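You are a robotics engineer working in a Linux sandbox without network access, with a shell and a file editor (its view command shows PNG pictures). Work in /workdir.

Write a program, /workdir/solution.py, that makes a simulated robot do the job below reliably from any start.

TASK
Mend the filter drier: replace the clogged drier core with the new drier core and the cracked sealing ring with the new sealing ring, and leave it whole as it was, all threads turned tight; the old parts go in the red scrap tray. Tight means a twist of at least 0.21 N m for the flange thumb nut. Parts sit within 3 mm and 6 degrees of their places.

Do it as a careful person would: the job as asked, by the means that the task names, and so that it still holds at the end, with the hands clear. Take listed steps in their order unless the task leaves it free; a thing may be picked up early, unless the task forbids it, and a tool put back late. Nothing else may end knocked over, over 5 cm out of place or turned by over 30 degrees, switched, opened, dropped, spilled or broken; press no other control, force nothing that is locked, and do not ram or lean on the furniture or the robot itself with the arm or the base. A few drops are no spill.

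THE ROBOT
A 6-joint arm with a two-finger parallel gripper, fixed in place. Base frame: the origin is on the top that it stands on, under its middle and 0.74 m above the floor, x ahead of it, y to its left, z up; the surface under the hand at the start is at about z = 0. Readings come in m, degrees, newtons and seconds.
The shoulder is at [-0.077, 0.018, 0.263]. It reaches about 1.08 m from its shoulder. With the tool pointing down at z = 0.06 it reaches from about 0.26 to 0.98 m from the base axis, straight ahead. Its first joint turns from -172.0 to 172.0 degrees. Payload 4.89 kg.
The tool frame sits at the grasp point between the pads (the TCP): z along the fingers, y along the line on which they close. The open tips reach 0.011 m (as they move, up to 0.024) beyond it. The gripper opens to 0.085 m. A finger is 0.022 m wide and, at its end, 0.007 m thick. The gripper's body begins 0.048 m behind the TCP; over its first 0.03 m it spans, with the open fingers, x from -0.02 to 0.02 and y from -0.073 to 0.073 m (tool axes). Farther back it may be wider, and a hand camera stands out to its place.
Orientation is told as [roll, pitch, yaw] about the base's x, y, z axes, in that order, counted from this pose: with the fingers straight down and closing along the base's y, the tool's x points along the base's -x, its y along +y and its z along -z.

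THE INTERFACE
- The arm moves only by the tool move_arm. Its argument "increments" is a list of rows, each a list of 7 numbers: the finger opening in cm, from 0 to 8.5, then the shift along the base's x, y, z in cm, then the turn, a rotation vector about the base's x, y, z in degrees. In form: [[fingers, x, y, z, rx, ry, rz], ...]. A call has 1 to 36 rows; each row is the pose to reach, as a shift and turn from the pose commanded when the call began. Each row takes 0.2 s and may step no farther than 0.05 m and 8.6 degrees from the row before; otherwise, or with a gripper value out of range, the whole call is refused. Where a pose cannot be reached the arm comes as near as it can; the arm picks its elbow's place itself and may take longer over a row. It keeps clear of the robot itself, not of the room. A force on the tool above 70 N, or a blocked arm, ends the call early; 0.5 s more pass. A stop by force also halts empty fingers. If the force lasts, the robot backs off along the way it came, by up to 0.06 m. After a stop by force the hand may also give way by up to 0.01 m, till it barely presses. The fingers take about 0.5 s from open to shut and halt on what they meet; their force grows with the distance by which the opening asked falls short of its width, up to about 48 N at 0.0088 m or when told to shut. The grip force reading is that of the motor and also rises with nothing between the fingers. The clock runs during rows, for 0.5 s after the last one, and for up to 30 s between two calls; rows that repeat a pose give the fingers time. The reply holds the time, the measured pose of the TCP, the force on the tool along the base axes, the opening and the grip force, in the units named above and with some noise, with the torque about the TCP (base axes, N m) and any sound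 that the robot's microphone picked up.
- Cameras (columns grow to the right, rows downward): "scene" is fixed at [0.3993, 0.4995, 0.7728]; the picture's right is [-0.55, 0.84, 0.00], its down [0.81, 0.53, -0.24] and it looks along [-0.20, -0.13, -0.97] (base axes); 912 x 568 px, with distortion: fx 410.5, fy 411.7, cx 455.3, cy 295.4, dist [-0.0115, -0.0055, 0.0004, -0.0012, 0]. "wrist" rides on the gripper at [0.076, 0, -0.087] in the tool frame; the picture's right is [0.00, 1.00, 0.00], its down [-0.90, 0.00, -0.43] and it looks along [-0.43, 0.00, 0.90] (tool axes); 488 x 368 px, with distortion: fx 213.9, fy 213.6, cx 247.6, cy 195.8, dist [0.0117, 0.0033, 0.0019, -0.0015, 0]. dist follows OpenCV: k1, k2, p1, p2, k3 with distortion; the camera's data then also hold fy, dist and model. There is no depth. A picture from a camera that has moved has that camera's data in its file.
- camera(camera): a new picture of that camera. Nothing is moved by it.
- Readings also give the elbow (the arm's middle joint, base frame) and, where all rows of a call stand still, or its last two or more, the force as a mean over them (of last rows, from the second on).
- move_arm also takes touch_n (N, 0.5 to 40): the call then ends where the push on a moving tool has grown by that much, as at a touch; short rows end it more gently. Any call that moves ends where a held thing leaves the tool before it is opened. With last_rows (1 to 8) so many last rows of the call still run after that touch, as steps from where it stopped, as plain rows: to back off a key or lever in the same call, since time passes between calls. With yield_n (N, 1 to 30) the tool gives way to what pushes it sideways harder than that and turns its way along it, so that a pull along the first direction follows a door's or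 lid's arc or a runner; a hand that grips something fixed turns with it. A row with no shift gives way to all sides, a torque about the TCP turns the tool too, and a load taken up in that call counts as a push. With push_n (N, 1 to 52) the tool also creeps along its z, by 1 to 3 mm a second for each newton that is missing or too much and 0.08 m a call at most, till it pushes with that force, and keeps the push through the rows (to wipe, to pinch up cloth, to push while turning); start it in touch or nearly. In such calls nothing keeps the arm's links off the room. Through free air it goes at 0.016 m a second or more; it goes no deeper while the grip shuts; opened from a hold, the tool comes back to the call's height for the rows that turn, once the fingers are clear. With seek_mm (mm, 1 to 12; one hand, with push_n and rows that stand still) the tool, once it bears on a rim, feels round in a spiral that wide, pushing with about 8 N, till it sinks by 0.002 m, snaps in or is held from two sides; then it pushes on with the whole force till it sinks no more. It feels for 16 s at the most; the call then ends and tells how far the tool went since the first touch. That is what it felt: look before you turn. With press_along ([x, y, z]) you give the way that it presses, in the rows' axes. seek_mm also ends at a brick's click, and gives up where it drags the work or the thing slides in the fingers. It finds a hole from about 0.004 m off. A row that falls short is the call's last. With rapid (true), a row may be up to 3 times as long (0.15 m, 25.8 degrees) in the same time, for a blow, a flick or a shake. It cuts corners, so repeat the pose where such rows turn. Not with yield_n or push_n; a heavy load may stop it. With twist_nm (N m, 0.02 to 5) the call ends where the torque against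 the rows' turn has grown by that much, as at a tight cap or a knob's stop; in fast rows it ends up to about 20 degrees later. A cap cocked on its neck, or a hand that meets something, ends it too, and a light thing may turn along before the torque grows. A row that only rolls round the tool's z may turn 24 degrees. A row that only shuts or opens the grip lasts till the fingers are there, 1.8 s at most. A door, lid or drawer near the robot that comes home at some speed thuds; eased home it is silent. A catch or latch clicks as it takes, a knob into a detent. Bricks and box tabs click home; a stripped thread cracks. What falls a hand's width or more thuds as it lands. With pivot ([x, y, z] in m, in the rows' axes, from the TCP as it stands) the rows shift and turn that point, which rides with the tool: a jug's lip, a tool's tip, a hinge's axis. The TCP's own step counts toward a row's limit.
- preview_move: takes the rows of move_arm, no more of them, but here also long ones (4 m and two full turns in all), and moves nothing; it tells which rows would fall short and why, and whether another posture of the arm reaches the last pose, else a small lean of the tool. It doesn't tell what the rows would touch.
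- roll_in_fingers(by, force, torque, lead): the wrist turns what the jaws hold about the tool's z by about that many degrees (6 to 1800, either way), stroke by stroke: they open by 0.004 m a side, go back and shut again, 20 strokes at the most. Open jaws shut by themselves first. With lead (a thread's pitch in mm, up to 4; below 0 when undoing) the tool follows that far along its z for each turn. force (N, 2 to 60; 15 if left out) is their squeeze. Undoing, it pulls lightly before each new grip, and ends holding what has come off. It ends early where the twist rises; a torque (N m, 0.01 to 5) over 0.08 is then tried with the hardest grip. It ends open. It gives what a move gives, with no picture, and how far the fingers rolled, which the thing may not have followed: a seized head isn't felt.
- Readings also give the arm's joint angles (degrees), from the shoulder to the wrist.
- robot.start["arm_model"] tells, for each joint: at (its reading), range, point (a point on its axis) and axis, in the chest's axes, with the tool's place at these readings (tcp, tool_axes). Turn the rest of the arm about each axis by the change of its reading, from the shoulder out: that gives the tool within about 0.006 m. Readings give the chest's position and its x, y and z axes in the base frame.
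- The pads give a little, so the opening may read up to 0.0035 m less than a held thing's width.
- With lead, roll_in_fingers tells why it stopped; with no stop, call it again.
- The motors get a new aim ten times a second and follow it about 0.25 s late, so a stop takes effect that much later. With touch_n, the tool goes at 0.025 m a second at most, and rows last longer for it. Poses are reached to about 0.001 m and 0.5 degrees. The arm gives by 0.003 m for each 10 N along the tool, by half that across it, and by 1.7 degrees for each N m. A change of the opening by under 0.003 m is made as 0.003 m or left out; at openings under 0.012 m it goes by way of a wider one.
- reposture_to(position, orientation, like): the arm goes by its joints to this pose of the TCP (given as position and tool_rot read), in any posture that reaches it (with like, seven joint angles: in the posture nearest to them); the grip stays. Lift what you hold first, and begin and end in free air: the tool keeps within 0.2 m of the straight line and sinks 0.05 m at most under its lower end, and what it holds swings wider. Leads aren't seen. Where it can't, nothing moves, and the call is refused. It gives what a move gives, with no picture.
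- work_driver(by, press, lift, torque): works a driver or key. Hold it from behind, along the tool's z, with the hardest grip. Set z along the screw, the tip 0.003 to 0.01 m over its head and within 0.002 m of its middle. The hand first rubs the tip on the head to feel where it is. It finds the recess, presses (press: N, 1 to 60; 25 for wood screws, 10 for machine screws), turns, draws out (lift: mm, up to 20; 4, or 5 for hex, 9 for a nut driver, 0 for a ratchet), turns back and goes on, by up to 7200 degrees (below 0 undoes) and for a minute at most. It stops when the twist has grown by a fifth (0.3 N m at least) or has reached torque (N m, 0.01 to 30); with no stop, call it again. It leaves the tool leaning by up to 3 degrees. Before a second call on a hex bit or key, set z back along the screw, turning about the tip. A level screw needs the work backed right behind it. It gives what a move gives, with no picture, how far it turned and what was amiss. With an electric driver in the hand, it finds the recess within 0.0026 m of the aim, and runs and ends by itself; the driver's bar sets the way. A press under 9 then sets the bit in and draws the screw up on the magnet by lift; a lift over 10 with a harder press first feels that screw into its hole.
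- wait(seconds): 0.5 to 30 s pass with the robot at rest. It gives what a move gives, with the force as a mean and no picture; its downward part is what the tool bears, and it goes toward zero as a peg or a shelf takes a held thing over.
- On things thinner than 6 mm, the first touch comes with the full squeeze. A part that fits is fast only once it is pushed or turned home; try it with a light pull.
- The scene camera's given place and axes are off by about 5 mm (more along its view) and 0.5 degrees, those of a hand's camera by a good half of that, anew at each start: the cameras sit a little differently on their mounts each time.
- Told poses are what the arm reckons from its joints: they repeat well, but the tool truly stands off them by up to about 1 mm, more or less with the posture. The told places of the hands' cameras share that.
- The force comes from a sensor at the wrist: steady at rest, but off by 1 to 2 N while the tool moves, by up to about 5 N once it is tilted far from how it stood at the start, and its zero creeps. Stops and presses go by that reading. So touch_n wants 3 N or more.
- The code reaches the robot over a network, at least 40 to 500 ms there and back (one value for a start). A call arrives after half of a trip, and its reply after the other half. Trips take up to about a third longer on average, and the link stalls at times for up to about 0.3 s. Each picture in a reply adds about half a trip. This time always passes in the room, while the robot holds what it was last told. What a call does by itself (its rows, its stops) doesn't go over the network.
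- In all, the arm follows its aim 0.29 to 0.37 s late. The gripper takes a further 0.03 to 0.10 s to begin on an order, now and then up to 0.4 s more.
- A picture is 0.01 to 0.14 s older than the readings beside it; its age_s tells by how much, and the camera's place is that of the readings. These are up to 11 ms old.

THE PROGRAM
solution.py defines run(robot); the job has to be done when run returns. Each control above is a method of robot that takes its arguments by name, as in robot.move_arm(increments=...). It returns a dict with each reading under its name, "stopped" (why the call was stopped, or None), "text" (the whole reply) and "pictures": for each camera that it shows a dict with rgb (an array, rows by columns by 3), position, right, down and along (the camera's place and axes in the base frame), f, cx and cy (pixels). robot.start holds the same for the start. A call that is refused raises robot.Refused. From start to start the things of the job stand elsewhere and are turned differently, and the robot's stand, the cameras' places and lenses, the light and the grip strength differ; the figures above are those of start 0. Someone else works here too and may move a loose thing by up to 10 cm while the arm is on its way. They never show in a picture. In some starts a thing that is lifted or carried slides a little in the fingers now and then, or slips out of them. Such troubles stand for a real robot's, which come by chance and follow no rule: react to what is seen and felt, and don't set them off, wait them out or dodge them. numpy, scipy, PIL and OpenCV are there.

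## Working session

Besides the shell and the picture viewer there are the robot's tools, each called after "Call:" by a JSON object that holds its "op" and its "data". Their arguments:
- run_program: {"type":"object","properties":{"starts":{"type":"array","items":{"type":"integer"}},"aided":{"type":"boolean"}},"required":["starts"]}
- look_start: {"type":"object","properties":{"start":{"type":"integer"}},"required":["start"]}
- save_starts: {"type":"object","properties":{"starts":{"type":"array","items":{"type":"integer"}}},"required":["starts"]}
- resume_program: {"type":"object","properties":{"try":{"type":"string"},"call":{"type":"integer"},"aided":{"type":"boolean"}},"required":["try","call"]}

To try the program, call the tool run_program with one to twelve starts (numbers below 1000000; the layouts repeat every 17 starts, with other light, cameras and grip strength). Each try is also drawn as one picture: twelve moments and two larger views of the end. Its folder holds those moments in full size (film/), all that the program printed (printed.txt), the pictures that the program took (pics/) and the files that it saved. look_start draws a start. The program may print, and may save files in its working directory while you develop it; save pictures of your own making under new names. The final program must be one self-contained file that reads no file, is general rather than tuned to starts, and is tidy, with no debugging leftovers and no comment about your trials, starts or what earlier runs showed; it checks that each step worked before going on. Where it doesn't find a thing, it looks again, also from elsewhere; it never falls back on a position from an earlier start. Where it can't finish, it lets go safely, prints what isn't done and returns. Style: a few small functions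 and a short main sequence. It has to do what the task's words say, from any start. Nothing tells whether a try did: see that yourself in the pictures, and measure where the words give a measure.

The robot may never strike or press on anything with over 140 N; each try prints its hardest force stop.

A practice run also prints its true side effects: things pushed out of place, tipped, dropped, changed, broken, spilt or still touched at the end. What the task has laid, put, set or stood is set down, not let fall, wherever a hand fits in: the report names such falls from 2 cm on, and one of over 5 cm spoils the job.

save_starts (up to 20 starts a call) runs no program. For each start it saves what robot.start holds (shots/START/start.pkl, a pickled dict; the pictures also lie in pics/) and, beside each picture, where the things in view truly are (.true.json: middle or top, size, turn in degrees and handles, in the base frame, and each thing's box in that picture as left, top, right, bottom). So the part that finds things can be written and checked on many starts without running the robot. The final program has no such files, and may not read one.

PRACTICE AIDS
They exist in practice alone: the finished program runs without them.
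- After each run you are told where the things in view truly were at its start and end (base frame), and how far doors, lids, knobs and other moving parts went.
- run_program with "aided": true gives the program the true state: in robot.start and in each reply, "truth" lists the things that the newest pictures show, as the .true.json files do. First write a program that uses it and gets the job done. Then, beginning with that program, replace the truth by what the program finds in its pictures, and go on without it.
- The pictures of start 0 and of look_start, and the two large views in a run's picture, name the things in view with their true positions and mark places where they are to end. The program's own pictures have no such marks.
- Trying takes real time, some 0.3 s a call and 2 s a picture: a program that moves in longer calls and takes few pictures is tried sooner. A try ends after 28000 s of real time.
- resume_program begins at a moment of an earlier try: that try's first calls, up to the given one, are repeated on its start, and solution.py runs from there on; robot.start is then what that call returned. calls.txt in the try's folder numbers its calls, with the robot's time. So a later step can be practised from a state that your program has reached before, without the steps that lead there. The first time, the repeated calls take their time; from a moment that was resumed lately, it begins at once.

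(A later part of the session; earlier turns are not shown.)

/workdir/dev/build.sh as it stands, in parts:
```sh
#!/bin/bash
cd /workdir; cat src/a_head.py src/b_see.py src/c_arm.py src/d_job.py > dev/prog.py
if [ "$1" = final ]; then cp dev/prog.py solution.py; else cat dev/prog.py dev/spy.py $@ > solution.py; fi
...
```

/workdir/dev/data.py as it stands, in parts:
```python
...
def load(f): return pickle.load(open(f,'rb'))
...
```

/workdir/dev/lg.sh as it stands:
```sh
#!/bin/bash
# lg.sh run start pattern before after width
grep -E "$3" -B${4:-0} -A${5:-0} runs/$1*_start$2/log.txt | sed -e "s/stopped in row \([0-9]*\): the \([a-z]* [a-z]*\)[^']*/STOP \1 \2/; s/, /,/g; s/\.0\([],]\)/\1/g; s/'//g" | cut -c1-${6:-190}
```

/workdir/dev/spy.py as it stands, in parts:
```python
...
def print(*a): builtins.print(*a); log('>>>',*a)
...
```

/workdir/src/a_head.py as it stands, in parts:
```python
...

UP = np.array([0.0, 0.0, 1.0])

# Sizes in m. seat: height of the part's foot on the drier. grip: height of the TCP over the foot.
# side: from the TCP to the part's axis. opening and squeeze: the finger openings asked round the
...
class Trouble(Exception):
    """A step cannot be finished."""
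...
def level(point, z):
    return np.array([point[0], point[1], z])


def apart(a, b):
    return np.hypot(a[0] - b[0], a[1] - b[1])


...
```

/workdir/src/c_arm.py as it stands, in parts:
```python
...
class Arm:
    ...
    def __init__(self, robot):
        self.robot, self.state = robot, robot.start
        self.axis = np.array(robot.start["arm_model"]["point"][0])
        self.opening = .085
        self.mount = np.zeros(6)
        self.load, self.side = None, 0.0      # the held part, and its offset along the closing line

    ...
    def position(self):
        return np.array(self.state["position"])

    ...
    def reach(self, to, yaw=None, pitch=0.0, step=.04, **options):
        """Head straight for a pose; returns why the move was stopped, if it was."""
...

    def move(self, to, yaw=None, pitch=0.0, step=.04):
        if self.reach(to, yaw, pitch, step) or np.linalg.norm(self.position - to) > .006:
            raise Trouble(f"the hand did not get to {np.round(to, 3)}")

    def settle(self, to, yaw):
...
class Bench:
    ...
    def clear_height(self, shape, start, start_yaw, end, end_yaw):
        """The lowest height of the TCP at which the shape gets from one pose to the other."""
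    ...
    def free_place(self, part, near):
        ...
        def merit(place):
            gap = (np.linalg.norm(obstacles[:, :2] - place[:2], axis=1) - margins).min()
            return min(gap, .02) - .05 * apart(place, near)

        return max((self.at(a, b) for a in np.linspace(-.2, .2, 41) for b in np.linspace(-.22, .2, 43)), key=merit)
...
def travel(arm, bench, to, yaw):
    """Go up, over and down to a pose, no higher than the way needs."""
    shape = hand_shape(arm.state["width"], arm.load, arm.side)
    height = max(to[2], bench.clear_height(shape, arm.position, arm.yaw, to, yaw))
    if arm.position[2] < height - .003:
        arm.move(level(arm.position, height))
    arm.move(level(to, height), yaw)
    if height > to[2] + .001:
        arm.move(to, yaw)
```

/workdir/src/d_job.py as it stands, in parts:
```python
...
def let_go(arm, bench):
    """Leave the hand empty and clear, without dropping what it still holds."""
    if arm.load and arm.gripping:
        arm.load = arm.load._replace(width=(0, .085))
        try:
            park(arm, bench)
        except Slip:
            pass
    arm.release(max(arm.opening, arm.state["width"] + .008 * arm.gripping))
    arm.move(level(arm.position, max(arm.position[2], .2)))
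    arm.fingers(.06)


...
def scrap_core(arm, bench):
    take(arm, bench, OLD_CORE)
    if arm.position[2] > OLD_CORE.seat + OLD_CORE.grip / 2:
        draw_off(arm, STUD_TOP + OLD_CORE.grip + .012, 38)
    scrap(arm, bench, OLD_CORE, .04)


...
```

Call:
{"op": "run_program", "data": {"starts": [12,22,36,39,42,37,11,200,201,202,203,204], "aided": true}}

```text
start 12: the program ran to its end; ended at 905 s after 287 calls; force stops 0; side effects: none; picture: runs/025_start12/film.png
truly, at the start (base frame, m): new drier core middle [0.012, 0.477, 0.038], turned -160.0 degrees; new sealing ring middle [0.291, 0.524, 0.004], turned 2.0 degrees; drier shell middle [0.17, 0.54, 0.103], turned 90.0 degrees; flange thumb nut middle [0.17, 0.484, 0.058], turned 90.0 degrees; flange thumb nut middle [0.17, 0.596, 0.058], turned 90.0 degrees; scrap top [0.17, 0.8, 0.004], turned 90.0 degrees
truly, at the end (base frame, m): drier shell middle [0.17, 0.54, 0.103], turned 90.0 degrees; flange thumb nut middle [0.17, 0.484, 0.058], turned -93.0 degrees; flange thumb nut middle [0.17, 0.596, 0.058], turned -36.0 degrees; clogged drier core middle [0.169, 0.841, 0.042], turned 90.0 degrees; cracked sealing ring middle [0.169, 0.762, 0.008], turned 90.0 degrees; scrap top [0.17, 0.8, 0.004], turned 90.0 degrees; drier leaflet middle [-0.194, 0.54, 0.243], turned 90.0 degrees; red scrap tray middle [0.17, 0.8, 0.015], turned 90.0 degrees
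Trying again: the thumb nut was not gripped.
Done: the drier is mended and the old parts are in the scrap tray.

start 22: the program ran to its end; ended at 445 s after 122 calls; force stops 0; side effects: none; picture: runs/025_start22/film.png
truly, at the start (base frame, m): new drier core middle [0.245, 0.713, 0.038], turned 121.0 degrees; new sealing ring middle [0.357, 0.615, 0.004], turned 154.0 degrees; drier shell middle [0.17, 0.59, 0.103], turned 90.0 degrees; flange thumb nut middle [0.17, 0.534, 0.058], turned 90.0 degrees; flange thumb nut middle [0.17, 0.646, 0.058], turned 90.0 degrees; scrap top [0.17, 0.85, 0.004], turned 90.0 degrees; drier leaflet middle [-0.194, 0.59, 0.243], turned 90.0 degrees
truly, at the end (base frame, m): new drier core middle [0.245, 0.713, 0.038], turned 121.0 degrees; new sealing ring middle [0.357, 0.615, 0.004], turned 154.0 degrees; drier shell middle [0.359, 0.45, 0.059], turned 90.0 degrees; flange thumb nut middle [0.213, 0.414, 0.008], turned 90.0 degrees; flange thumb nut middle [0.111, 0.72, 0.008], turned -59.0 degrees; clogged drier core middle [0.171, 0.893, 0.042], turned 90.0 degrees; cracked sealing ring middle [0.17, 0.59, 0.04], turned 90.0 degrees; scrap top [0.17, 0.85, 0.004], turned 90.0 degrees; red scrap tray middle [0.17, 0.85, 0.015], turned 90.0 degrees
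Trying again: the thumb nut slipped.
Not done (the hand did not get to [0.171 0.893 0.33 ]): scrap the clogged core, scrap the cracked ring, fit the new ring, fit the new core, fit the shell, tighten the far nut, tighten the near nut.

start 36: the program ran to its end; ended at 389 s after 120 calls; force stops 0; side effects: none; picture: runs/025_start36/film.png
truly, at the start (base frame, m): new drier core middle [0.11, 0.72, 0.038], turned 1.0 degrees; new sealing ring middle [0.31, 0.449, 0.004], turned -85.0 degrees; drier shell middle [0.22, 0.59, 0.103], turned 90.0 degrees; flange thumb nut middle [0.22, 0.534, 0.058], turned 90.0 degrees; flange thumb nut middle [0.22, 0.646, 0.058], turned 90.0 degrees; scrap top [0.22, 0.85, 0.004], turned 90.0 degrees; drier leaflet middle [-0.144, 0.59, 0.243], turned 90.0 degrees
truly, at the end (base frame, m): new drier core middle [0.11, 0.72, 0.038], turned 1.0 degrees; drier shell middle [0.4, 0.59, 0.059], turned 90.0 degrees; flange thumb nut middle [0.161, 0.46, 0.008], turned -74.0 degrees; flange thumb nut middle [0.279, 0.72, 0.008], turned 51.0 degrees; clogged drier core middle [0.22, 0.891, 0.042], turned 90.0 degrees; cracked sealing ring middle [0.22, 0.59, 0.04], turned 90.0 degrees; scrap top [0.22, 0.85, 0.004], turned 90.0 degrees; red scrap tray middle [0.22, 0.85, 0.015], turned 90.0 degrees
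Not done (the hand did not get to [0.22  0.891 0.33 ]): scrap the clogged core, scrap the cracked ring, fit the new ring, fit the new core, fit the shell, tighten the far nut, tighten the near nut.

start 39: the program ran to its end; ended at 412 s after 126 calls; force stops 0; side effects: none; picture: runs/025_start39/film.png
truly, at the start (base frame, m): new drier core middle [0.245, 0.713, 0.038], turned 121.0 degrees; new sealing ring middle [0.357, 0.615, 0.004], turned 154.0 degrees; drier shell middle [0.17, 0.59, 0.103], turned 90.0 degrees; flange thumb nut middle [0.17, 0.534, 0.058], turned 90.0 degrees; flange thumb nut middle [0.17, 0.646, 0.058], turned 90.0 degrees; scrap top [0.17, 0.85, 0.004], turned 90.0 degrees; drier leaflet middle [-0.194, 0.59, 0.243], turned 90.0 degrees
truly, at the end (base frame, m): new drier core middle [0.245, 0.713, 0.038], turned 121.0 degrees; new sealing ring middle [0.357, 0.615, 0.004], turned 154.0 degrees; drier shell middle [0.33, 0.441, 0.059], turned 90.0 degrees; flange thumb nut middle [0.11, 0.459, 0.008], turned -96.0 degrees; flange thumb nut middle [0.11, 0.72, 0.008], turned -31.0 degrees; clogged drier core middle [0.17, 0.891, 0.042], turned 90.0 degrees; cracked sealing ring middle [0.17, 0.59, 0.04], turned 90.0 degrees; scrap top [0.17, 0.85, 0.004], turned 90.0 degrees; red scrap tray middle [0.17, 0.85, 0.015], turned 90.0 degrees
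Not done (the hand did not get to [0.171 0.892 0.33 ]): scrap the clogged core, scrap the cracked ring, fit the new ring, fit the new core, fit the shell, tighten the far nut, tighten the near nut.

start 42: the program ran to its end; ended at 966 s after 272 calls; force stops 0; side effects: none; picture: runs/025_start42/film.png
truly, at the start (base frame, m): new drier core middle [0.299, 0.362, 0.038], turned 174.0 degrees; new sealing ring middle [0.071, 0.396, 0.004], turned -91.0 degrees; drier shell middle [0.22, 0.54, 0.103], turned 90.0 degrees; flange thumb nut middle [0.22, 0.484, 0.058], turned 90.0 degrees; flange thumb nut middle [0.22, 0.596, 0.058], turned 90.0 degrees; scrap top [0.22, 0.8, 0.004], turned 90.0 degrees; drier leaflet middle [-0.14, 0.542, 0.243], turned 92.0 degrees
truly, at the end (base frame, m): drier shell middle [0.22, 0.54, 0.103], turned 90.0 degrees; flange thumb nut middle [0.22, 0.484, 0.058], turned -76.0 degrees; flange thumb nut middle [0.22, 0.596, 0.058], turned -69.0 degrees; clogged drier core middle [0.22, 0.842, 0.042], turned 90.0 degrees; cracked sealing ring middle [0.214, 0.762, 0.008], turned 92.0 degrees; scrap top [0.22, 0.8, 0.004], turned 90.0 degrees; drier leaflet middle [-0.14, 0.542, 0.243], turned 92.0 degrees; red scrap tray middle [0.22, 0.8, 0.015], turned 90.0 degrees
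Trying again: the cracked ring slipped.
Done: the drier is mended and the old parts are in the scrap tray.

start 37: the program ran to its end; ended at 433 s after 127 calls; force stops 0; side effects: none; picture: runs/025_start37/film.png
truly, at the start (base frame, m): new drier core middle [0.524, 0.031, 0.038], turned 130.0 degrees; new sealing ring middle [0.391, -0.194, 0.004], turned -51.0 degrees; drier shell middle [0.615, -0.219, 0.103], turned -45.0 degrees; flange thumb nut middle [0.576, -0.18, 0.058], turned -45.0 degrees; flange thumb nut middle [0.655, -0.259, 0.058], turned -45.0 degrees; scrap top [0.799, -0.403, 0.004], turned -45.0 degrees
truly, at the end (base frame, m): new drier core middle [0.524, 0.031, 0.038], turned 130.0 degrees; new sealing ring middle [0.391, -0.194, 0.004], turned -51.0 degrees; drier shell middle [0.489, -0.346, 0.059], turned -45.0 degrees; flange thumb nut middle [0.566, -0.084, 0.008], turned 76.0 degrees; flange thumb nut middle [0.665, -0.353, 0.008], turned 57.0 degrees; clogged drier core middle [0.831, -0.434, 0.042], turned -45.0 degrees; cracked sealing ring middle [0.615, -0.219, 0.04], turned -45.0 degrees; scrap top [0.799, -0.403, 0.004], turned -45.0 degrees; red scrap tray middle [0.799, -0.403, 0.015], turned -45.0 degrees
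Not done (the hand did not get to [ 0.829 -0.435  0.33 ]): scrap the clogged core, scrap the cracked ring, fit the new ring, fit the new core, fit the shell, tighten the far nut, tighten the near nut.

start 11: the program ran to its end; ended at 436 s after 123 calls; force stops 0; side effects: none; picture: runs/025_start11/film.png
truly, at the start (base frame, m): new drier core middle [0.449, 0.035, 0.038], turned -163.0 degrees; new sealing ring middle [0.517, -0.395, 0.004], turned 1.0 degrees; drier shell middle [0.615, -0.219, 0.103], turned -45.0 degrees; flange thumb nut middle [0.576, -0.179, 0.058], turned -45.0 degrees; flange thumb nut middle [0.655, -0.259, 0.058], turned -45.0 degrees; cracked sealing ring middle [0.615, -0.219, 0.04], turned -45.0 degrees; scrap top [0.799, -0.403, 0.004], turned -45.0 degrees; drier leaflet middle [0.872, 0.038, 0.243], turned -45.0 degrees
truly, at the end (base frame, m): new drier core middle [0.449, 0.035, 0.038], turned -163.0 degrees; new sealing ring middle [0.517, -0.395, 0.004], turned 1.0 degrees; drier shell middle [0.38, -0.296, 0.059], turned -45.0 degrees; flange thumb nut middle [0.481, -0.17, 0.008], turned 166.0 degrees; flange thumb nut middle [0.665, -0.353, 0.008], turned 64.0 degrees; clogged drier core middle [0.831, -0.43, 0.042], turned -45.0 degrees; cracked sealing ring middle [0.615, -0.219, 0.04], turned -45.0 degrees; scrap top [0.799, -0.403, 0.004], turned -45.0 degrees; red scrap tray middle [0.799, -0.403, 0.015], turned -45.0 degrees
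Not done (the hand did not get to [ 0.831 -0.431  0.33 ]): scrap the clogged core, scrap the cracked ring, fit the new ring, fit the new core, fit the shell, tighten the far nut, tighten the near nut.

start 200: the program ran to its end; ended at 444 s after 130 calls; force stops 0; side effects: none; picture: runs/025_start200/film.png
truly, at the start (base frame, m): new drier core middle [0.271, -0.395, 0.038], turned -151.0 degrees; new sealing ring middle [0.111, -0.59, 0.004], turned 174.0 degrees; drier shell middle [0.28, -0.59, 0.103], turned -90.0 degrees; flange thumb nut middle [0.28, -0.534, 0.058], turned -90.0 degrees; flange thumb nut middle [0.28, -0.646, 0.058], turned -90.0 degrees; scrap top [0.28, -0.85, 0.004], turned -90.0 degrees; drier leaflet middle [0.644, -0.59, 0.243], turned -90.0 degrees
truly, at the end (base frame, m): new sealing ring middle [0.111, -0.59, 0.004], turned 174.0 degrees; drier shell middle [0.111, -0.42, 0.059], turned -90.0 degrees; flange thumb nut middle [0.338, -0.461, 0.008], turned 9.0 degrees; flange thumb nut middle [0.22, -0.72, 0.008], turned 54.0 degrees; clogged drier core middle [0.28, -0.892, 0.042], turned -90.0 degrees; cracked sealing ring middle [0.28, -0.59, 0.04], turned -90.0 degrees; scrap top [0.28, -0.85, 0.004], turned -90.0 degrees; red scrap tray middle [0.28, -0.85, 0.015], turned -90.0 degrees
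Not done (the hand did not get to [ 0.281 -0.892  0.33 ]): scrap the clogged core, scrap the cracked ring, fit the new ring, fit the new core, fit the shell, tighten the far nut, tighten the near nut.
Not clear of the work: the hand did not get to [ 0.28  -0.891  0.2  ].

start 201: the program ran to its end; ended at 187 s after 55 calls; force stops 0; side effects: none; picture: runs/025_start201/film.png
truly, at the start (base frame, m): new drier core middle [0.266, 0.396, 0.038], turned 37.0 degrees; new sealing ring middle [0.169, 0.33, 0.004], turned -84.0 degrees; drier shell middle [0.17, 0.49, 0.103], turned 90.0 degrees; flange thumb nut middle [0.17, 0.434, 0.058], turned 90.0 degrees; flange thumb nut middle [0.17, 0.546, 0.058], turned 90.0 degrees; scrap top [0.17, 0.75, 0.004], turned 90.0 degrees; drier leaflet middle [-0.181, 0.488, 0.243], turned 90.0 degrees
truly, at the end (base frame, m): new drier core middle [0.266, 0.396, 0.038], turned 37.0 degrees; new sealing ring middle [0.169, 0.33, 0.004], turned -84.0 degrees; drier shell middle [0.17, 0.49, 0.103], turned 90.0 degrees; flange thumb nut middle [0.1, 0.371, 0.008], turned -120.0 degrees; flange thumb nut middle [0.17, 0.546, 0.058], turned 90.0 degrees; scrap top [0.17, 0.75, 0.004], turned 90.0 degrees; drier leaflet middle [-0.181, 0.488, 0.243], turned 90.0 degrees
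Not done (the hand did not get to [0.1  0.37 0.33]): take the near nut off, take the far nut off, take the shell off, scrap the clogged core, scrap the cracked ring, fit the new ring, fit the new core, fit the shell, tighten the far nut, tighten the near nut.

start 202: the program ran to its end; ended at 937 s after 303 calls; force stops 0; side effects: none; picture: runs/025_start202/film.png
truly, at the start (base frame, m): new drier core middle [0.354, 0.277, 0.038], turned 43.0 degrees; new sealing ring middle [0.269, 0.319, 0.004], turned 20.0 degrees; drier shell middle [0.502, 0.333, 0.103], turned 45.0 degrees; flange thumb nut middle [0.462, 0.293, 0.058], turned 45.0 degrees; flange thumb nut middle [0.541, 0.372, 0.058], turned 45.0 degrees; scrap top [0.686, 0.516, 0.004], turned 45.0 degrees
truly, at the end (base frame, m): drier shell middle [0.502, 0.333, 0.103], turned 45.0 degrees; flange thumb nut middle [0.462, 0.293, 0.058], turned -121.0 degrees; flange thumb nut middle [0.541, 0.372, 0.058], turned -104.0 degrees; clogged drier core middle [0.716, 0.544, 0.042], turned 45.0 degrees; cracked sealing ring middle [0.659, 0.488, 0.008], turned 45.0 degrees; scrap top [0.686, 0.517, 0.004], turned 45.0 degrees; drier leaflet middle [0.245, 0.59, 0.243], turned 45.0 degrees; red scrap tray middle [0.686, 0.517, 0.015], turned 45.0 degrees
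Trying again: the shell slipped.
Done: the drier is mended and the old parts are in the scrap tray.

start 203: the program ran to its end; ended at 439 s after 123 calls; force stops 0; side effects: none; picture: runs/025_start203/film.png
truly, at the start (base frame, m): new drier core middle [0.333, -0.414, 0.038], turned -4.0 degrees; new sealing ring middle [0.412, -0.725, 0.004], turned 127.0 degrees; drier shell middle [0.28, -0.59, 0.103], turned -90.0 degrees; flange thumb nut middle [0.28, -0.534, 0.058], turned -90.0 degrees; flange thumb nut middle [0.28, -0.646, 0.058], turned -90.0 degrees; scrap top [0.28, -0.85, 0.004], turned -90.0 degrees; drier leaflet middle [0.644, -0.59, 0.243], turned -90.0 degrees
truly, at the end (base frame, m): new drier core middle [0.333, -0.414, 0.038], turned -4.0 degrees; new sealing ring middle [0.412, -0.725, 0.004], turned 127.0 degrees; clogged drier core middle [0.28, -0.894, 0.042], turned -90.0 degrees; scrap top [0.28, -0.85, 0.004], turned -90.0 degrees; red scrap tray middle [0.28, -0.85, 0.015], turned -90.0 degrees
Not done (the hand did not get to [ 0.28  -0.892  0.33 ]): scrap the clogged core, scrap the cracked ring, fit the new ring, fit the new core, fit the shell, tighten the far nut, tighten the near nut.
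Not clear of the work: the hand did not get to [ 0.279 -0.891  0.2  ].

start 204: the program ran to its end; ended at 406 s after 120 calls; force stops 0; side effects: none; picture: runs/025_start204/film.png
truly, at the start (base frame, m): new drier core middle [0.262, 0.361, 0.038], turned 111.0 degrees; new sealing ring middle [0.019, 0.611, 0.004], turned 176.0 degrees; drier shell middle [0.17, 0.59, 0.103], turned 90.0 degrees; flange thumb nut middle [0.17, 0.534, 0.058], turned 90.0 degrees; flange thumb nut middle [0.17, 0.646, 0.058], turned 90.0 degrees; scrap top [0.17, 0.85, 0.004], turned 90.0 degrees; drier leaflet middle [-0.194, 0.59, 0.243], turned 90.0 degrees
truly, at the end (base frame, m): new drier core middle [0.262, 0.361, 0.038], turned 111.0 degrees; new sealing ring middle [0.019, 0.611, 0.004], turned 176.0 degrees; drier shell middle [0.349, 0.59, 0.059], turned 90.0 degrees; flange thumb nut middle [0.11, 0.46, 0.008], turned -122.0 degrees; flange thumb nut middle [0.111, 0.719, 0.008], turned -60.0 degrees; clogged drier core middle [0.17, 0.893, 0.042], turned 90.0 degrees; cracked sealing ring middle [0.17, 0.59, 0.04], turned 90.0 degrees; scrap top [0.17, 0.85, 0.004], turned 90.0 degrees; red scrap tray middle [0.17, 0.85, 0.015], turned 90.0 degrees
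Not done (the hand did not get to [0.17  0.893 0.33 ]): scrap the clogged core, scrap the cracked ring, fit the new ring, fit the new core, fit the shell, tighten the far nut, tighten the near nut.
```

```bash
cd /workdir && for s in 22 37 200 203 201; do echo == $s; dev/lg.sh 025 $s "Not done" 4 3 330 | grep -v ">>>"; done; python3 - <<'E'
import pickle,numpy as np
np.set_printoptions(precision=3,suppress=True,linewidth=150)
d=pickle.load(open('/workdir/shots/1/start.pkl','rb'))
for k,v in d['arm_model'].items(): print(k,np.array(v) if not isinstance(v,str) else v)
E
```

```text
== 22
116 scrap_core/scrap/set_down/feel t436 [170.8,893.2,60.5] 90 F [0,0,1] Tz 0.01 w36.7 f40 [(core,[0,0,-18],0)] [STOP 8 force on]
117 scrap_core/scrap/set_down/release/fingers t437 [170.8,893.2,60.5] 90 F [0,0,0] Tz 0.02 w60.5 f0 [(core,[0,0,-18],0)] 
118 scrap_core/scrap/set_down/move t439 [170.8,893.4,128.7] 90 F [0,0,0] Tz -0.01 w60.5 f0  
119 survey/survey/travel/move t440 [170.5,891.5,240.4] 90 F [0,1,0] Tz 0.0 w60.5 f0  [out of reach,approached as far as the arm can: row 4 (row 4: joint 3 at its end (1 is at ]
120 let_go/release/fingers t442 [170.6,891.3,240.2] 90 F [0,1,0] Tz 0.0 w60.5 f0  
121 let_go/move t443 [170.6,891.3,240.2] 90 F [0,1,0] Tz 0.01 w60.5 f0  
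122 let_go/fingers t444 [170.6,891.3,240.2] 90 F [0,1,0] Tz 0.0 w60.5 f0  
== 37
121 scrap_core/scrap/set_down/feel t425 [830.2,-435.1,60] -45 F [1,0,1] Tz 0.0 w36.7 f36 [(core,[0,1,-18],0)] [STOP 9 force on]
122 scrap_core/scrap/set_down/release/fingers t427 [830.2,-435.1,60] -45 F [0,0,1] Tz 0.0 w60.5 f0 [(core,[0,1,-18],0)] 
123 scrap_core/scrap/set_down/move t428 [829.2,-435.3,129] -45 F [1,-1,0] Tz 0.01 w60.5 f0  
124 survey/survey/travel/move t430 [828.3,-434.2,290] -45 F [1,-1,0] Tz 0.02 w60.5 f0  [out of reach,approached as far as the arm can: row 5 (row 5: joint 3 at its end (1 is at ]
125 let_go/release/fingers t431 [828.2,-434.1,290] -45 F [1,-1,0] Tz 0.02 w60.5 f0  
126 let_go/move t432 [828.2,-434.2,290] -45 F [1,0,0] Tz 0.02 w60.5 f0  
127 let_go/fingers t433 [828.2,-434.2,290] -45 F [1,-1,0] Tz 0.02 w60.5 f0  
== 200
125 scrap_core/scrap/set_down/feel t438 [280.4,-892.4,59.9] -90 F [0,0,0] Tz 0.01 w36.7 f41 [(core,[0,0,-18],0)] [STOP 9 force on]
126 scrap_core/scrap/set_down/release/fingers t440 [280.4,-892.4,59.8] -90 F [0,0,0] Tz 0.01 w60.5 f0 [(core,[0,0,-18],0)] 
127 scrap_core/scrap/set_down/move t441 [280.7,-892,129.2] -90 F [0,0,0] Tz -0.02 w60.5 f0  
128 survey/survey/travel/move t442 [280.4,-890.9,150.6] -90 F [0,0,1] Tz -0.01 w60.5 f0  [out of reach,approached as far as the arm can: row 1 (row 1: joint 3 at its end (1 is at ]
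129 let_go/release/fingers t443 [280.4,-890.8,150.8] -90 F [0,0,0] Tz -0.01 w60.5 f0  
130 let_go/move t444 [279.5,-889.3,164.1] -90 F [0,0,0] Tz -0.02 w60.5 f0  [out of reach,approached as far as the arm can: row 1 (row 1: joint 3 at its end (1 is at ]
== 203
118 scrap_core/scrap/set_down/feel t432 [280.5,-893.8,59.5] -90 F [2,0,0] Tz 0.0 w36.7 f45 [(core,[0,1,-18],0)] [STOP 9 force on]
119 scrap_core/scrap/set_down/release/fingers t435 [279.3,-892.9,58.5] -90 F [1,0,0] Tz -0.01 w60.5 f0 [(core,[1,1,-16],0)] 
120 scrap_core/scrap/set_down/move t436 [279.7,-892.4,128.9] -90 F [1,1,0] Tz -0.01 w60.5 f0  
121 survey/survey/travel/move t437 [278.9,-890.7,150.5] -90 F [1,1,0] Tz 0.0 w60.5 f0  [out of reach,approached as far as the arm can: row 1 (row 1: joint 3 at its end (1 is at ]
122 let_go/release/fingers t438 [278.9,-890.6,150.8] -90 F [1,1,0] Tz -0.01 w60.5 f0  
123 let_go/move t439 [278.7,-889,164.1] -90 F [1,0,0] Tz -0.01 w60.5 f0  [out of reach,approached as far as the arm can: row 1 (row 1: joint 3 at its end (1 is at ]
== 201
49 take_nut_off/park/set_down/feel t179 [99.9,370.4,27.4] 60 F [0,0,-1] Tz 0.04 w27.6 f40 [(nut,[1,0,-19],0)] [STOP 9 force on]
50 take_nut_off/park/set_down/release/fingers t180 [99.9,370.4,27.4] 60 F [0,0,0] Tz 0.03 w39.9 f0 [(nut,[1,0,-19],0)] 
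51 take_nut_off/park/set_down/move t181 [99.5,370,65.9] 60 F [0,0,0] Tz 0.02 w39.9 f0 [(nut,[1,0,-58],0)] 
52 survey/survey/travel/move t183 [99.5,369.9,284.9] 60 F [0,0,0] Tz 0.01 w39.9 f0  [out of reach,approached as far as the arm can: row 6 (row 6: the arm would meet the robot]
53 let_go/release/fingers t184 [99.6,370.2,284.8] 60 F [0,0,0] Tz 0.03 w39.9 f0  
54 let_go/move t185 [99.6,370.1,284.8] 60 F [0,0,0] Tz 0.02 w39.9 f0  
55 let_go/fingers t187 [99.6,370.1,284.8] 60 F [0,0,-1] Tz 0.01 w60.0 f0  
at [65.16 -4.42  0.   99.89 95.51 89.99 65.16]
range [[-170.  170.]
 [ -95.  112.]
 [   0.    0.]
 [   2.  164.]
 [ -66.  273.]
 [-170.  170.]
 [-175.  175.]]
point [[ 0.06   0.     0.   ]
 [-0.065  0.058  0.   ]
 [-0.065  0.058  0.   ]
 [ 0.04  -0.027  0.424]
 [ 0.204  0.327  0.386]
 [ 0.089  0.381  0.386]
 [ 0.131  0.471  0.286]]
axis [[ 0.     0.     1.   ]
 [-0.907  0.42   0.   ]
 [ 0.     0.     0.   ]
 [-0.907  0.42   0.   ]
 [ 0.907 -0.42   0.   ]
 [-0.42  -0.907 -0.001]
 [ 0.     0.001 -1.   ]]
slides [False False False False False False False]
tcp [0.131 0.472 0.144]
tool_axes [[-1.     0.    -0.   ]
 [ 0.     1.     0.001]
 [ 0.     0.001 -1.   ]]
```

```bash
cd /workdir && dev/lg.sh 025 201 "Not done" 1 0 600 | head -1; grep "^52 " runs/025_start201/calls.txt | cut -c1-600; python3 - <<'E'
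import pickle,numpy as np,glob,json
rows=[]
for f in sorted(glob.glob('/workdir/shots/*/start.pkl')):
    s=f.split('/')[-2]; d=pickle.load(open(f,'rb')); ax=np.array(d['arm_model']['point'][0])
    T={}
    for j in glob.glob(f'/workdir/shots/{s}/pics/*.true.json'):
        t=json.load(open(j)); t=t if isinstance(t,list) else t.get('things',t)
        for a in t: T[a['name']]=np.array(a.get('centre',a.get('top')))
    R=lambda n: round(float(np.hypot(*(T[n]-ax)[:2])),3) if n in T else None
    rows.append((int(s)%17,int(s),ax[:2].tolist(),R('drier shell'),R('scrap'),R('new drier core'),R('new sealing ring')))
seen=set()
for r in sorted(rows):
    if r[0] not in seen or 0: print(r); seen.add(r[0])
print(set(tuple(r[2]) for r in rows), max(r[4] or 0 for r in rows), min(min(r[5] or 1,r[6] or 1) for r in rows))
E
cat > solution.py <<'E'
import numpy as np
def run(robot):
    p=np.array(robot.start['position']); ax=np.array(robot.start['arm_model']['point'][0])
    for b in (84,-30):
      for R in (.27,.30,.33,.36,.39,.42):
        out=[]
        for dy in (-135,-90,0,90,135):
            q=ax+R*np.array([np.cos(np.radians(b)),np.sin(np.radians(b)),0]); yaw=b+dy
            mid=ax+.55*np.array([np.cos(np.radians(b)),np.sin(np.radians(b)),0]); mid[2]=.2
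            rows=[]
            if b<0:
                for bb in (45,10): 
                    m=ax+.55*np.array([np.cos(np.radians(bb)),np.sin(np.radians(bb)),0]); m[2]=.3; rows.append([8.5,*(100*(m-p)),0,0,0])
            rows+=[[8.5,*(100*(mid-p)),0,0,yaw/2],[8.5,*(100*(mid-p)),0,0,yaw]]
            n=len(rows)
            zs=np.arange(.03,.43,.04)
            for z in zs: rows.append([8.5,*(100*(np.r_[q[:2],z]-p)),0,0,yaw])
            t=robot.preview_move(increments=rows)['text']
            import re
            m=re.search(r'row (\d+)',t)
            out.append((round(zs[int(m.group(1))-n-1],2) if int(m.group(1))>n else 'pre') if m else 'ok')
            if R==.33 and dy==0: print(t[:600])
        print(b,R,out)
E
```

```text
52 survey/survey/travel/move t183 [99.5,369.9,284.9] 60 F [0,0,0] Tz 0.01 w39.9 f0  [out of reach,approached as far as the arm can: row 6 (row 6: the arm would meet the robot]
52 183.3 s move_arm
(0, 0, [0.06, 0.0], 0.6, 0.857, 0.414, 0.612)
(1, 1, [0.06, 0.0], 0.563, 0.816, 0.398, 0.675)
(2, 2, [0.06, 0.0], 0.611, 0.865, 0.722, 0.514)
(3, 3, [0.06, 0.0], 0.597, 0.842, 0.465, 0.384)
(4, 4, [0.06, 0.0], 0.597, 0.842, 0.5, 0.554)
(5, 5, [0.06, 0.0], 0.6, 0.857, 0.737, 0.683)
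(6, 6, [0.06, 0.0], 0.63, 0.878, 0.417, 0.526)
(7, 7, [0.06, 0.0], 0.597, 0.842, 0.476, 0.34)
(8, 8, [0.06, 0.0], 0.563, 0.816, 0.433, 0.396)
(9, 9, [0.06, 0.0], 0.63, 0.878, 0.483, 0.39)
(10, 10, [0.06, 0.0], 0.63, 0.878, 0.63, 0.487)
(11, 11, [0.06, 0.0], 0.597, 0.842, 0.391, 0.604)
(12, 12, [0.06, 0.0], 0.551, 0.808, 0.479, 0.573)
(13, 13, [0.06, 0.0], 0.63, 0.878, 0.448, 0.592)
(14, 14, [0.06, 0.0], 0.502, 0.758, 0.446, 0.348)
(15, 15, [0.06, 0.0], 0.553, 0.811, 0.404, 0.381)
(16, 16, [0.06, 0.0], 0.63, 0.878, 0.496, 0.806)
{(0.06, 0.0)} 0.878 0.34
```

Call:
{"op": "run_program", "data": {"starts": [201], "aided": true}}

```text
start 201: the program ran to its end; ended at 6 s after 60 calls; force stops 0; side effects: none; picture: runs/026_start201/film.png
truly, at the start (base frame, m): new drier core middle [0.266, 0.396, 0.038], turned 37.0 degrees; new sealing ring middle [0.169, 0.33, 0.004], turned -84.0 degrees; drier shell middle [0.17, 0.49, 0.103], turned 90.0 degrees; flange thumb nut middle [0.17, 0.434, 0.058], turned 90.0 degrees; flange thumb nut middle [0.17, 0.546, 0.058], turned 90.0 degrees; scrap top [0.17, 0.75, 0.004], turned 90.0 degrees; drier leaflet middle [-0.181, 0.488, 0.243], turned 90.0 degrees
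truly, at the end (base frame, m): new drier core middle [0.266, 0.396, 0.038], turned 37.0 degrees; new sealing ring middle [0.169, 0.33, 0.004], turned -84.0 degrees; drier shell middle [0.17, 0.49, 0.103], turned 90.0 degrees; flange thumb nut middle [0.17, 0.434, 0.058], turned 90.0 degrees; flange thumb nut middle [0.17, 0.546, 0.058], turned 90.0 degrees; scrap top [0.17, 0.75, 0.004], turned 90.0 degrees; drier leaflet middle [-0.181, 0.488, 0.243], turned 90.0 degrees
84 0.27 [np.float64(0.03), np.float64(0.03), np.float64(0.03), np.float64(0.03), np.float64(0.03)]
84 0.3 [np.float64(0.19), np.float64(0.19), np.float64(0.19), np.float64(0.19), np.float64(0.19)]
would fall short: row 8, 9, 10, 11, 12 (row 8: the arm would meet the robot's body; short by 0.027 m and 0.0 degrees; no clear posture reaches the last pose from here; it does with the tool turned by [15.0, -2.0, 0.0] degrees about the base axes)
84 0.33 [np.float64(0.23), np.float64(0.23), np.float64(0.23), np.float64(0.23), np.float64(0.23)]
84 0.36 [np.float64(0.27), np.float64(0.27), np.float64(0.27), np.float64(0.27), np.float64(0.27)]
84 0.39 [np.float64(0.35), np.float64(0.35), np.float64(0.35), np.float64(0.35), np.float64(0.35)]
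84 0.42 ['ok', 'ok', 'ok', 'ok', 'ok']
-30 0.27 ['pre', 'pre', 'pre', 'pre', 'pre']
-30 0.3 ['pre', 'pre', 'pre', 'pre', 'pre']
would fall short: row 1, 2, 3, 4, 5, 6, 7, 8, 9, 10, 11, 12, 13, 14 (row 1: the arm would meet the robot's body; short by 0.568 m and 0.0 degrees; another posture of the arm reaches the last pose)
-30 0.33 ['pre', 'pre', 'pre', 'pre', 'pre']
-30 0.36 ['pre', 'pre', 'pre', 'pre', 'pre']
-30 0.39 ['pre', 'pre', 'pre', 'pre', 'pre']
-30 0.42 ['pre', 'pre', 'pre', 'pre', 'pre']
```

```bash
cd /workdir && python3 - <<'E'
def sub(path, old, new):
    s=open(path).read(); assert s.count(old)==1,(path,old,s.count(old)); open(path,'w').write(s.replace(old,new))
c='src/c_arm.py'
sub(c,'''    def move(self, to, yaw=None, pitch=0.0, step=.04):
        if self.reach(to, yaw, pitch, step) or np.linalg.norm(self.position - to) > .006:
            raise Trouble(f"the hand did not get to {np.round(to, 3)}")
''','''    def move(self, to, yaw=None, pitch=0.0, step=.04, slack=.006):
        if self.reach(to, yaw, pitch, step) or np.linalg.norm(self.position - to) > slack:
            raise Trouble(f"the hand did not get to {np.round(to, 3)}")

    def rise(self, z):
        """Go straight up to this height, or as near to it as the arm reaches."""
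        if self.position[2] < z - .003:
            self.move(level(self.position, z), slack=.1)
''')
sub(c,'''    height = max(to[2], bench.clear_height(shape, arm.position, arm.yaw, to, yaw))
    if arm.position[2] < height - .003:
        arm.move(level(arm.position, height))
    arm.move(level(to, height), yaw)
    if height > to[2] + .001:
        arm.move(to, yaw)
''','''    height = bench.clear_height(shape, arm.position, arm.yaw, to, yaw)
    arm.rise(max(height, min(to[2], .2)))
    if height > to[2] + .001:
        arm.move(level(to, height), yaw, slack=.03)
    arm.move(to, yaw)
''')
sub(c,'''            return min(gap, .02) - .05 * apart(place, near)
''','''            return min(gap, .02, .2 - abs(apart(place, BASE_AXIS) - .61)) - .05 * apart(place, near)
''')
s=open(c).read()
s=s.replace('''        self.axis = np.array(robot.start["arm_model"]["point"][0])
''','').replace('self.axis','BASE_AXIS')
open(c,'w').write(s)
sub('src/a_head.py','UP = np.array([0.0, 0.0, 1.0])\n','UP = np.array([0.0, 0.0, 1.0])\nBASE_AXIS = np.array([.06, 0.0, 0.0])             # where the arm\'s first joint stands\n')
d='src/d_job.py'
sub(d,'    arm.move(level(arm.position, max(arm.position[2], .2)))\n','    arm.rise(.2)\n')
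sub(d,'OLD_CORE, .04)','OLD_CORE, .035)')
E
dev/build.sh; dev/lg.sh 025 12 "Trying" 8 14 200 | grep -v SHOT
```

```text
922 dev/prog.py
=== step tighten the far nut call 196
197 fit_nut/pick_up/fingers t551 [200.2,540.2,330.3] -180 F [2,-1,0] Tz -0.04 w40.5 f0  
198 fit_nut/pick_up/look_closer/travel/move t555 [154.4,605,264] 61 F [2,-2,0] Tz -0.02 w40.5 f0  
199 fit_nut/pick_up/look_closer/travel/move t559 [108.9,669.9,198.1] -58 F [1,-2,0] Tz -0.01 w40.5 f0  
200 fit_nut/pick_up/look_closer/travel/move t560 [109.2,670.1,90.8] -59 F [1,0,0] Tz -0.01 w40.5 f0  
202 fit_nut/pick_up/travel/move t561 [109.4,668.7,56.3] -59 F [2,-2,1] Tz -0.01 w40.5 f0  
>>> Trying again: the thumb nut was not gripped.
204 let_go/release/fingers t563 [109.4,668.5,56.2] -59 F [1,-2,1] Tz -0.01 w40.5 f0  
205 let_go/move t564 [109.5,668.6,200.2] -59 F [2,-1,0] Tz -0.03 w40.5 f0  
206 let_go/fingers t566 [109.5,668.7,200] -59 F [2,-1,0] Tz -0.03 w60.4 f0  
207 survey/survey/travel/move t568 [109.4,668.4,330.5] -59 F [1,-1,-1] Tz -0.03 w60.4 f0  
208 survey/survey/travel/move t570 [140,539.4,328.9] 0 F [2,-1,0] Tz -0.02 w60.4 f0  
   seen [(thumb nut,[110,408,0],),(thumb nut,[46,692,0],)] tray [169. 796.   0.] 90 missing []
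210 fit_nut/pick_up/fingers t573 [139.9,539.4,329] 0 F [2,-1,0] Tz -0.02 w40.5 f0  
211 fit_nut/pick_up/look_closer/travel/move t576 [45.7,692,198.4] -59 F [3,-1,1] Tz 0.0 w40.5 f0  
212 fit_nut/pick_up/look_closer/travel/move t577 [45.9,692.9,90.6] -59 F [1,-2,0] Tz 0.0 w40.5 f0  
214 fit_nut/pick_up/travel/move t579 [48,692.5,56.3] -78 F [1,-1,0] Tz -0.01 w40.5 f0 [(nut,[-1,-1,-48],0)] 
216 fit_nut/pick_up/feel t581 [48.3,692.3,26.8] -78 F [1,-1,0] Tz -0.01 w40.5 f0 [(nut,[-1,-1,-19],0)] 
```

```bash
cd /workdir && dev/lg.sh 025 42 "Trying" 4 8 200 | grep -v SHOT; dev/lg.sh 025 202 "Trying" 4 8 200 | grep -v SHOT; dev/lg.sh 025 22 "Trying" 4 14 200 | grep -v SHOT
```

```text
125 scrap_ring/grip_on_drier/feel t475 [219.6,540.4,56] 90 F [0,1,0] Tz 0.0 w65.3 f0 [(ring,[0,0,-16],0)] 
126 scrap_ring/grip_on_drier/grip/fingers t477 [219.6,540.5,56.1] 90 F [0,1,0] Tz 0.02 w55.2 f41 [(ring,[-1,0,-16],0)] 
127 scrap_ring/move t481 [219.4,540.2,105.7] 90 F [0,0,-1] Tz -0.03 w28.8 f22 [(ring,[-1,-1,-22],0)] 
128 scrap_ring/scrap/travel/move t483 [218.4,762.7,104.4] 90 F [0,0,0] Tz 0.0 w22.8 f0  [STOP 6 held thing]
>>> Trying again: the cracked ring slipped.
129 let_go/release/fingers t485 [218.5,762.7,104.4] 90 F [0,0,0] Tz 0.0 w22.8 f0  
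130 let_go/move t486 [218.5,763,200.2] 90 F [0,0,-1] Tz 0.01 w22.8 f0  
131 let_go/fingers t488 [218.5,763.1,200.1] 90 F [0,1,-1] Tz 0.0 w60.0 f0  
132 survey/survey/travel/move t490 [218.4,762.9,330.1] 90 F [0,0,0] Tz 0.0 w60.0 f0  
133 survey/survey/travel/move t494 [249.6,539.4,329.7] -180 F [0,1,0] Tz -0.01 w60.0 f0  
135 survey/survey/travel/move t501 [219.5,539.7,329.8] 90 F [0,1,0] Tz 0.0 w60.0 f0  
136 survey/survey/travel/move t504 [189.6,540.7,330.3] -0 F [0,0,0] Tz 0.01 w60.0 f0  
201 fit_shell/take/pick_up/feel t570 [628.8,204,81.3] 45 F [1,0,0] Tz -0.02 w70.3 f0 [(shell,[0,1,-22],0)] 
202 fit_shell/take/pick_up/grip/fingers t572 [628.5,204.2,81] 45 F [0,0,1] Tz 0.03 w51.2 f48 [(shell,[0,1,-22],0)] 
203 fit_shell/travel/move t574 [628.3,203.8,213.8] 45 F [1,0,-5] Tz -0.01 w51.2 f47 [(shell,[1,1,-22],0)] 
204 fit_shell/travel/move t576 [528.9,305.1,213.9] 45 F [0,0,0] Tz -0.01 w0.0 f39  [heard: thud,STOP 5 held thing]
>>> Trying again: the shell slipped.
205 let_go/release/fingers t577 [528.9,305.2,213.8] 45 F [1,0,0] Tz -0.01 w0.0 f38  
206 let_go/move t578 [528.9,305.2,213.8] 45 F [1,0,0] Tz -0.01 w0.0 f39  
207 let_go/fingers t579 [528.8,305.2,213.8] 45 F [1,0,0] Tz -0.02 w60.1 f0  
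208 survey/survey/travel/move t581 [529,305.2,330.6] 45 F [1,0,0] Tz -0.03 w60.1 f0  
209 survey/survey/travel/move t584 [524.2,310.6,329.6] 135 F [1,0,0] Tz -0.01 w60.1 f0  
   seen [(thumb nut,[452,197,0],),(thumb nut,[552,465,0],),(shell,[591,258,0],)] tray [684. 512.   0.] 45 missing []
211 fit_shell/take/pick_up/fingers t587 [524.2,310.5,329.6] 135 F [1,0,0] Tz -0.01 w69.9 f0  
41 take_nut_off/grip/fingers t180 [170.2,534,85.3] 67 F [-1,0,0] Tz 0.0 w27.7 f40 [(nut,[0,0,-19],0)] 
42 take_nut_off/move t181 [170.3,534,85.3] 90 F [0,0,0] Tz 0.01 w27.7 f41 [(nut,[0,0,-19],0)] 
43 take_nut_off/feel t184 [170.2,534,98.6] 90 F [1,0,-1] Tz -0.01 w27.7 f41 [(nut,[0,0,-20],0)] 
44 take_nut_off/move t186 [169.2,490.2,98.4] 90 F [0,1,0] Tz 0.01 w0.0 f33  [STOP 2 held thing]
>>> Trying again: the thumb nut slipped.
45 let_go/release/fingers t187 [169.2,490.2,98.3] 90 F [0,1,0] Tz 0.01 w0.0 f33  
46 let_go/move t189 [168.7,489.5,200.3] 90 F [-1,1,0] Tz -0.01 w0.0 f33  
47 let_go/fingers t190 [168.9,489.6,200.3] 90 F [0,1,0] Tz 0.0 w60.5 f0  
48 survey/survey/travel/move t192 [169.2,489.6,330.1] 90 F [0,0,0] Tz -0.01 w60.5 f0  
49 survey/survey/travel/move t196 [139.8,590.7,329.2] -0 F [0,0,0] Tz 0.01 w60.5 f0  
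   seen [(thumb nut,[212,413,0],),(new core,[244,712,0],),(new ring,[351,614,0],)] tray [170. 853.   0.] 90 missing []
=== step take the far nut off call 50
51 take_nut_off/fingers t200 [139.6,590.5,329.7] -0 F [0,0,0] Tz 0.01 w36.4 f0  
52 take_nut_off/travel/move t203 [169.8,645.7,197.9] -103 F [0,0,0] Tz 0.02 w36.4 f0  
53 take_nut_off/travel/move t205 [169.5,646.1,120] -103 F [0,0,0] Tz 0.01 w36.4 f0  
54 take_nut_off/settle/move t206 [168.6,645.9,100] -103 F [0,0,0] Tz 0.02 w36.4 f0 [(nut,[0,1,-42],0)] 
55 take_nut_off/settle/move t207 [170.1,645.5,100] -102 F [0,0,0] Tz 0.01 w36.4 f0 [(nut,[0,0,-42],0)] 
56 take_nut_off/feel t209 [170.3,645.6,81.2] -102 F [0,0,0] Tz 0.02 w36.4 f0 [(nut,[0,0,-23],0)] 
```

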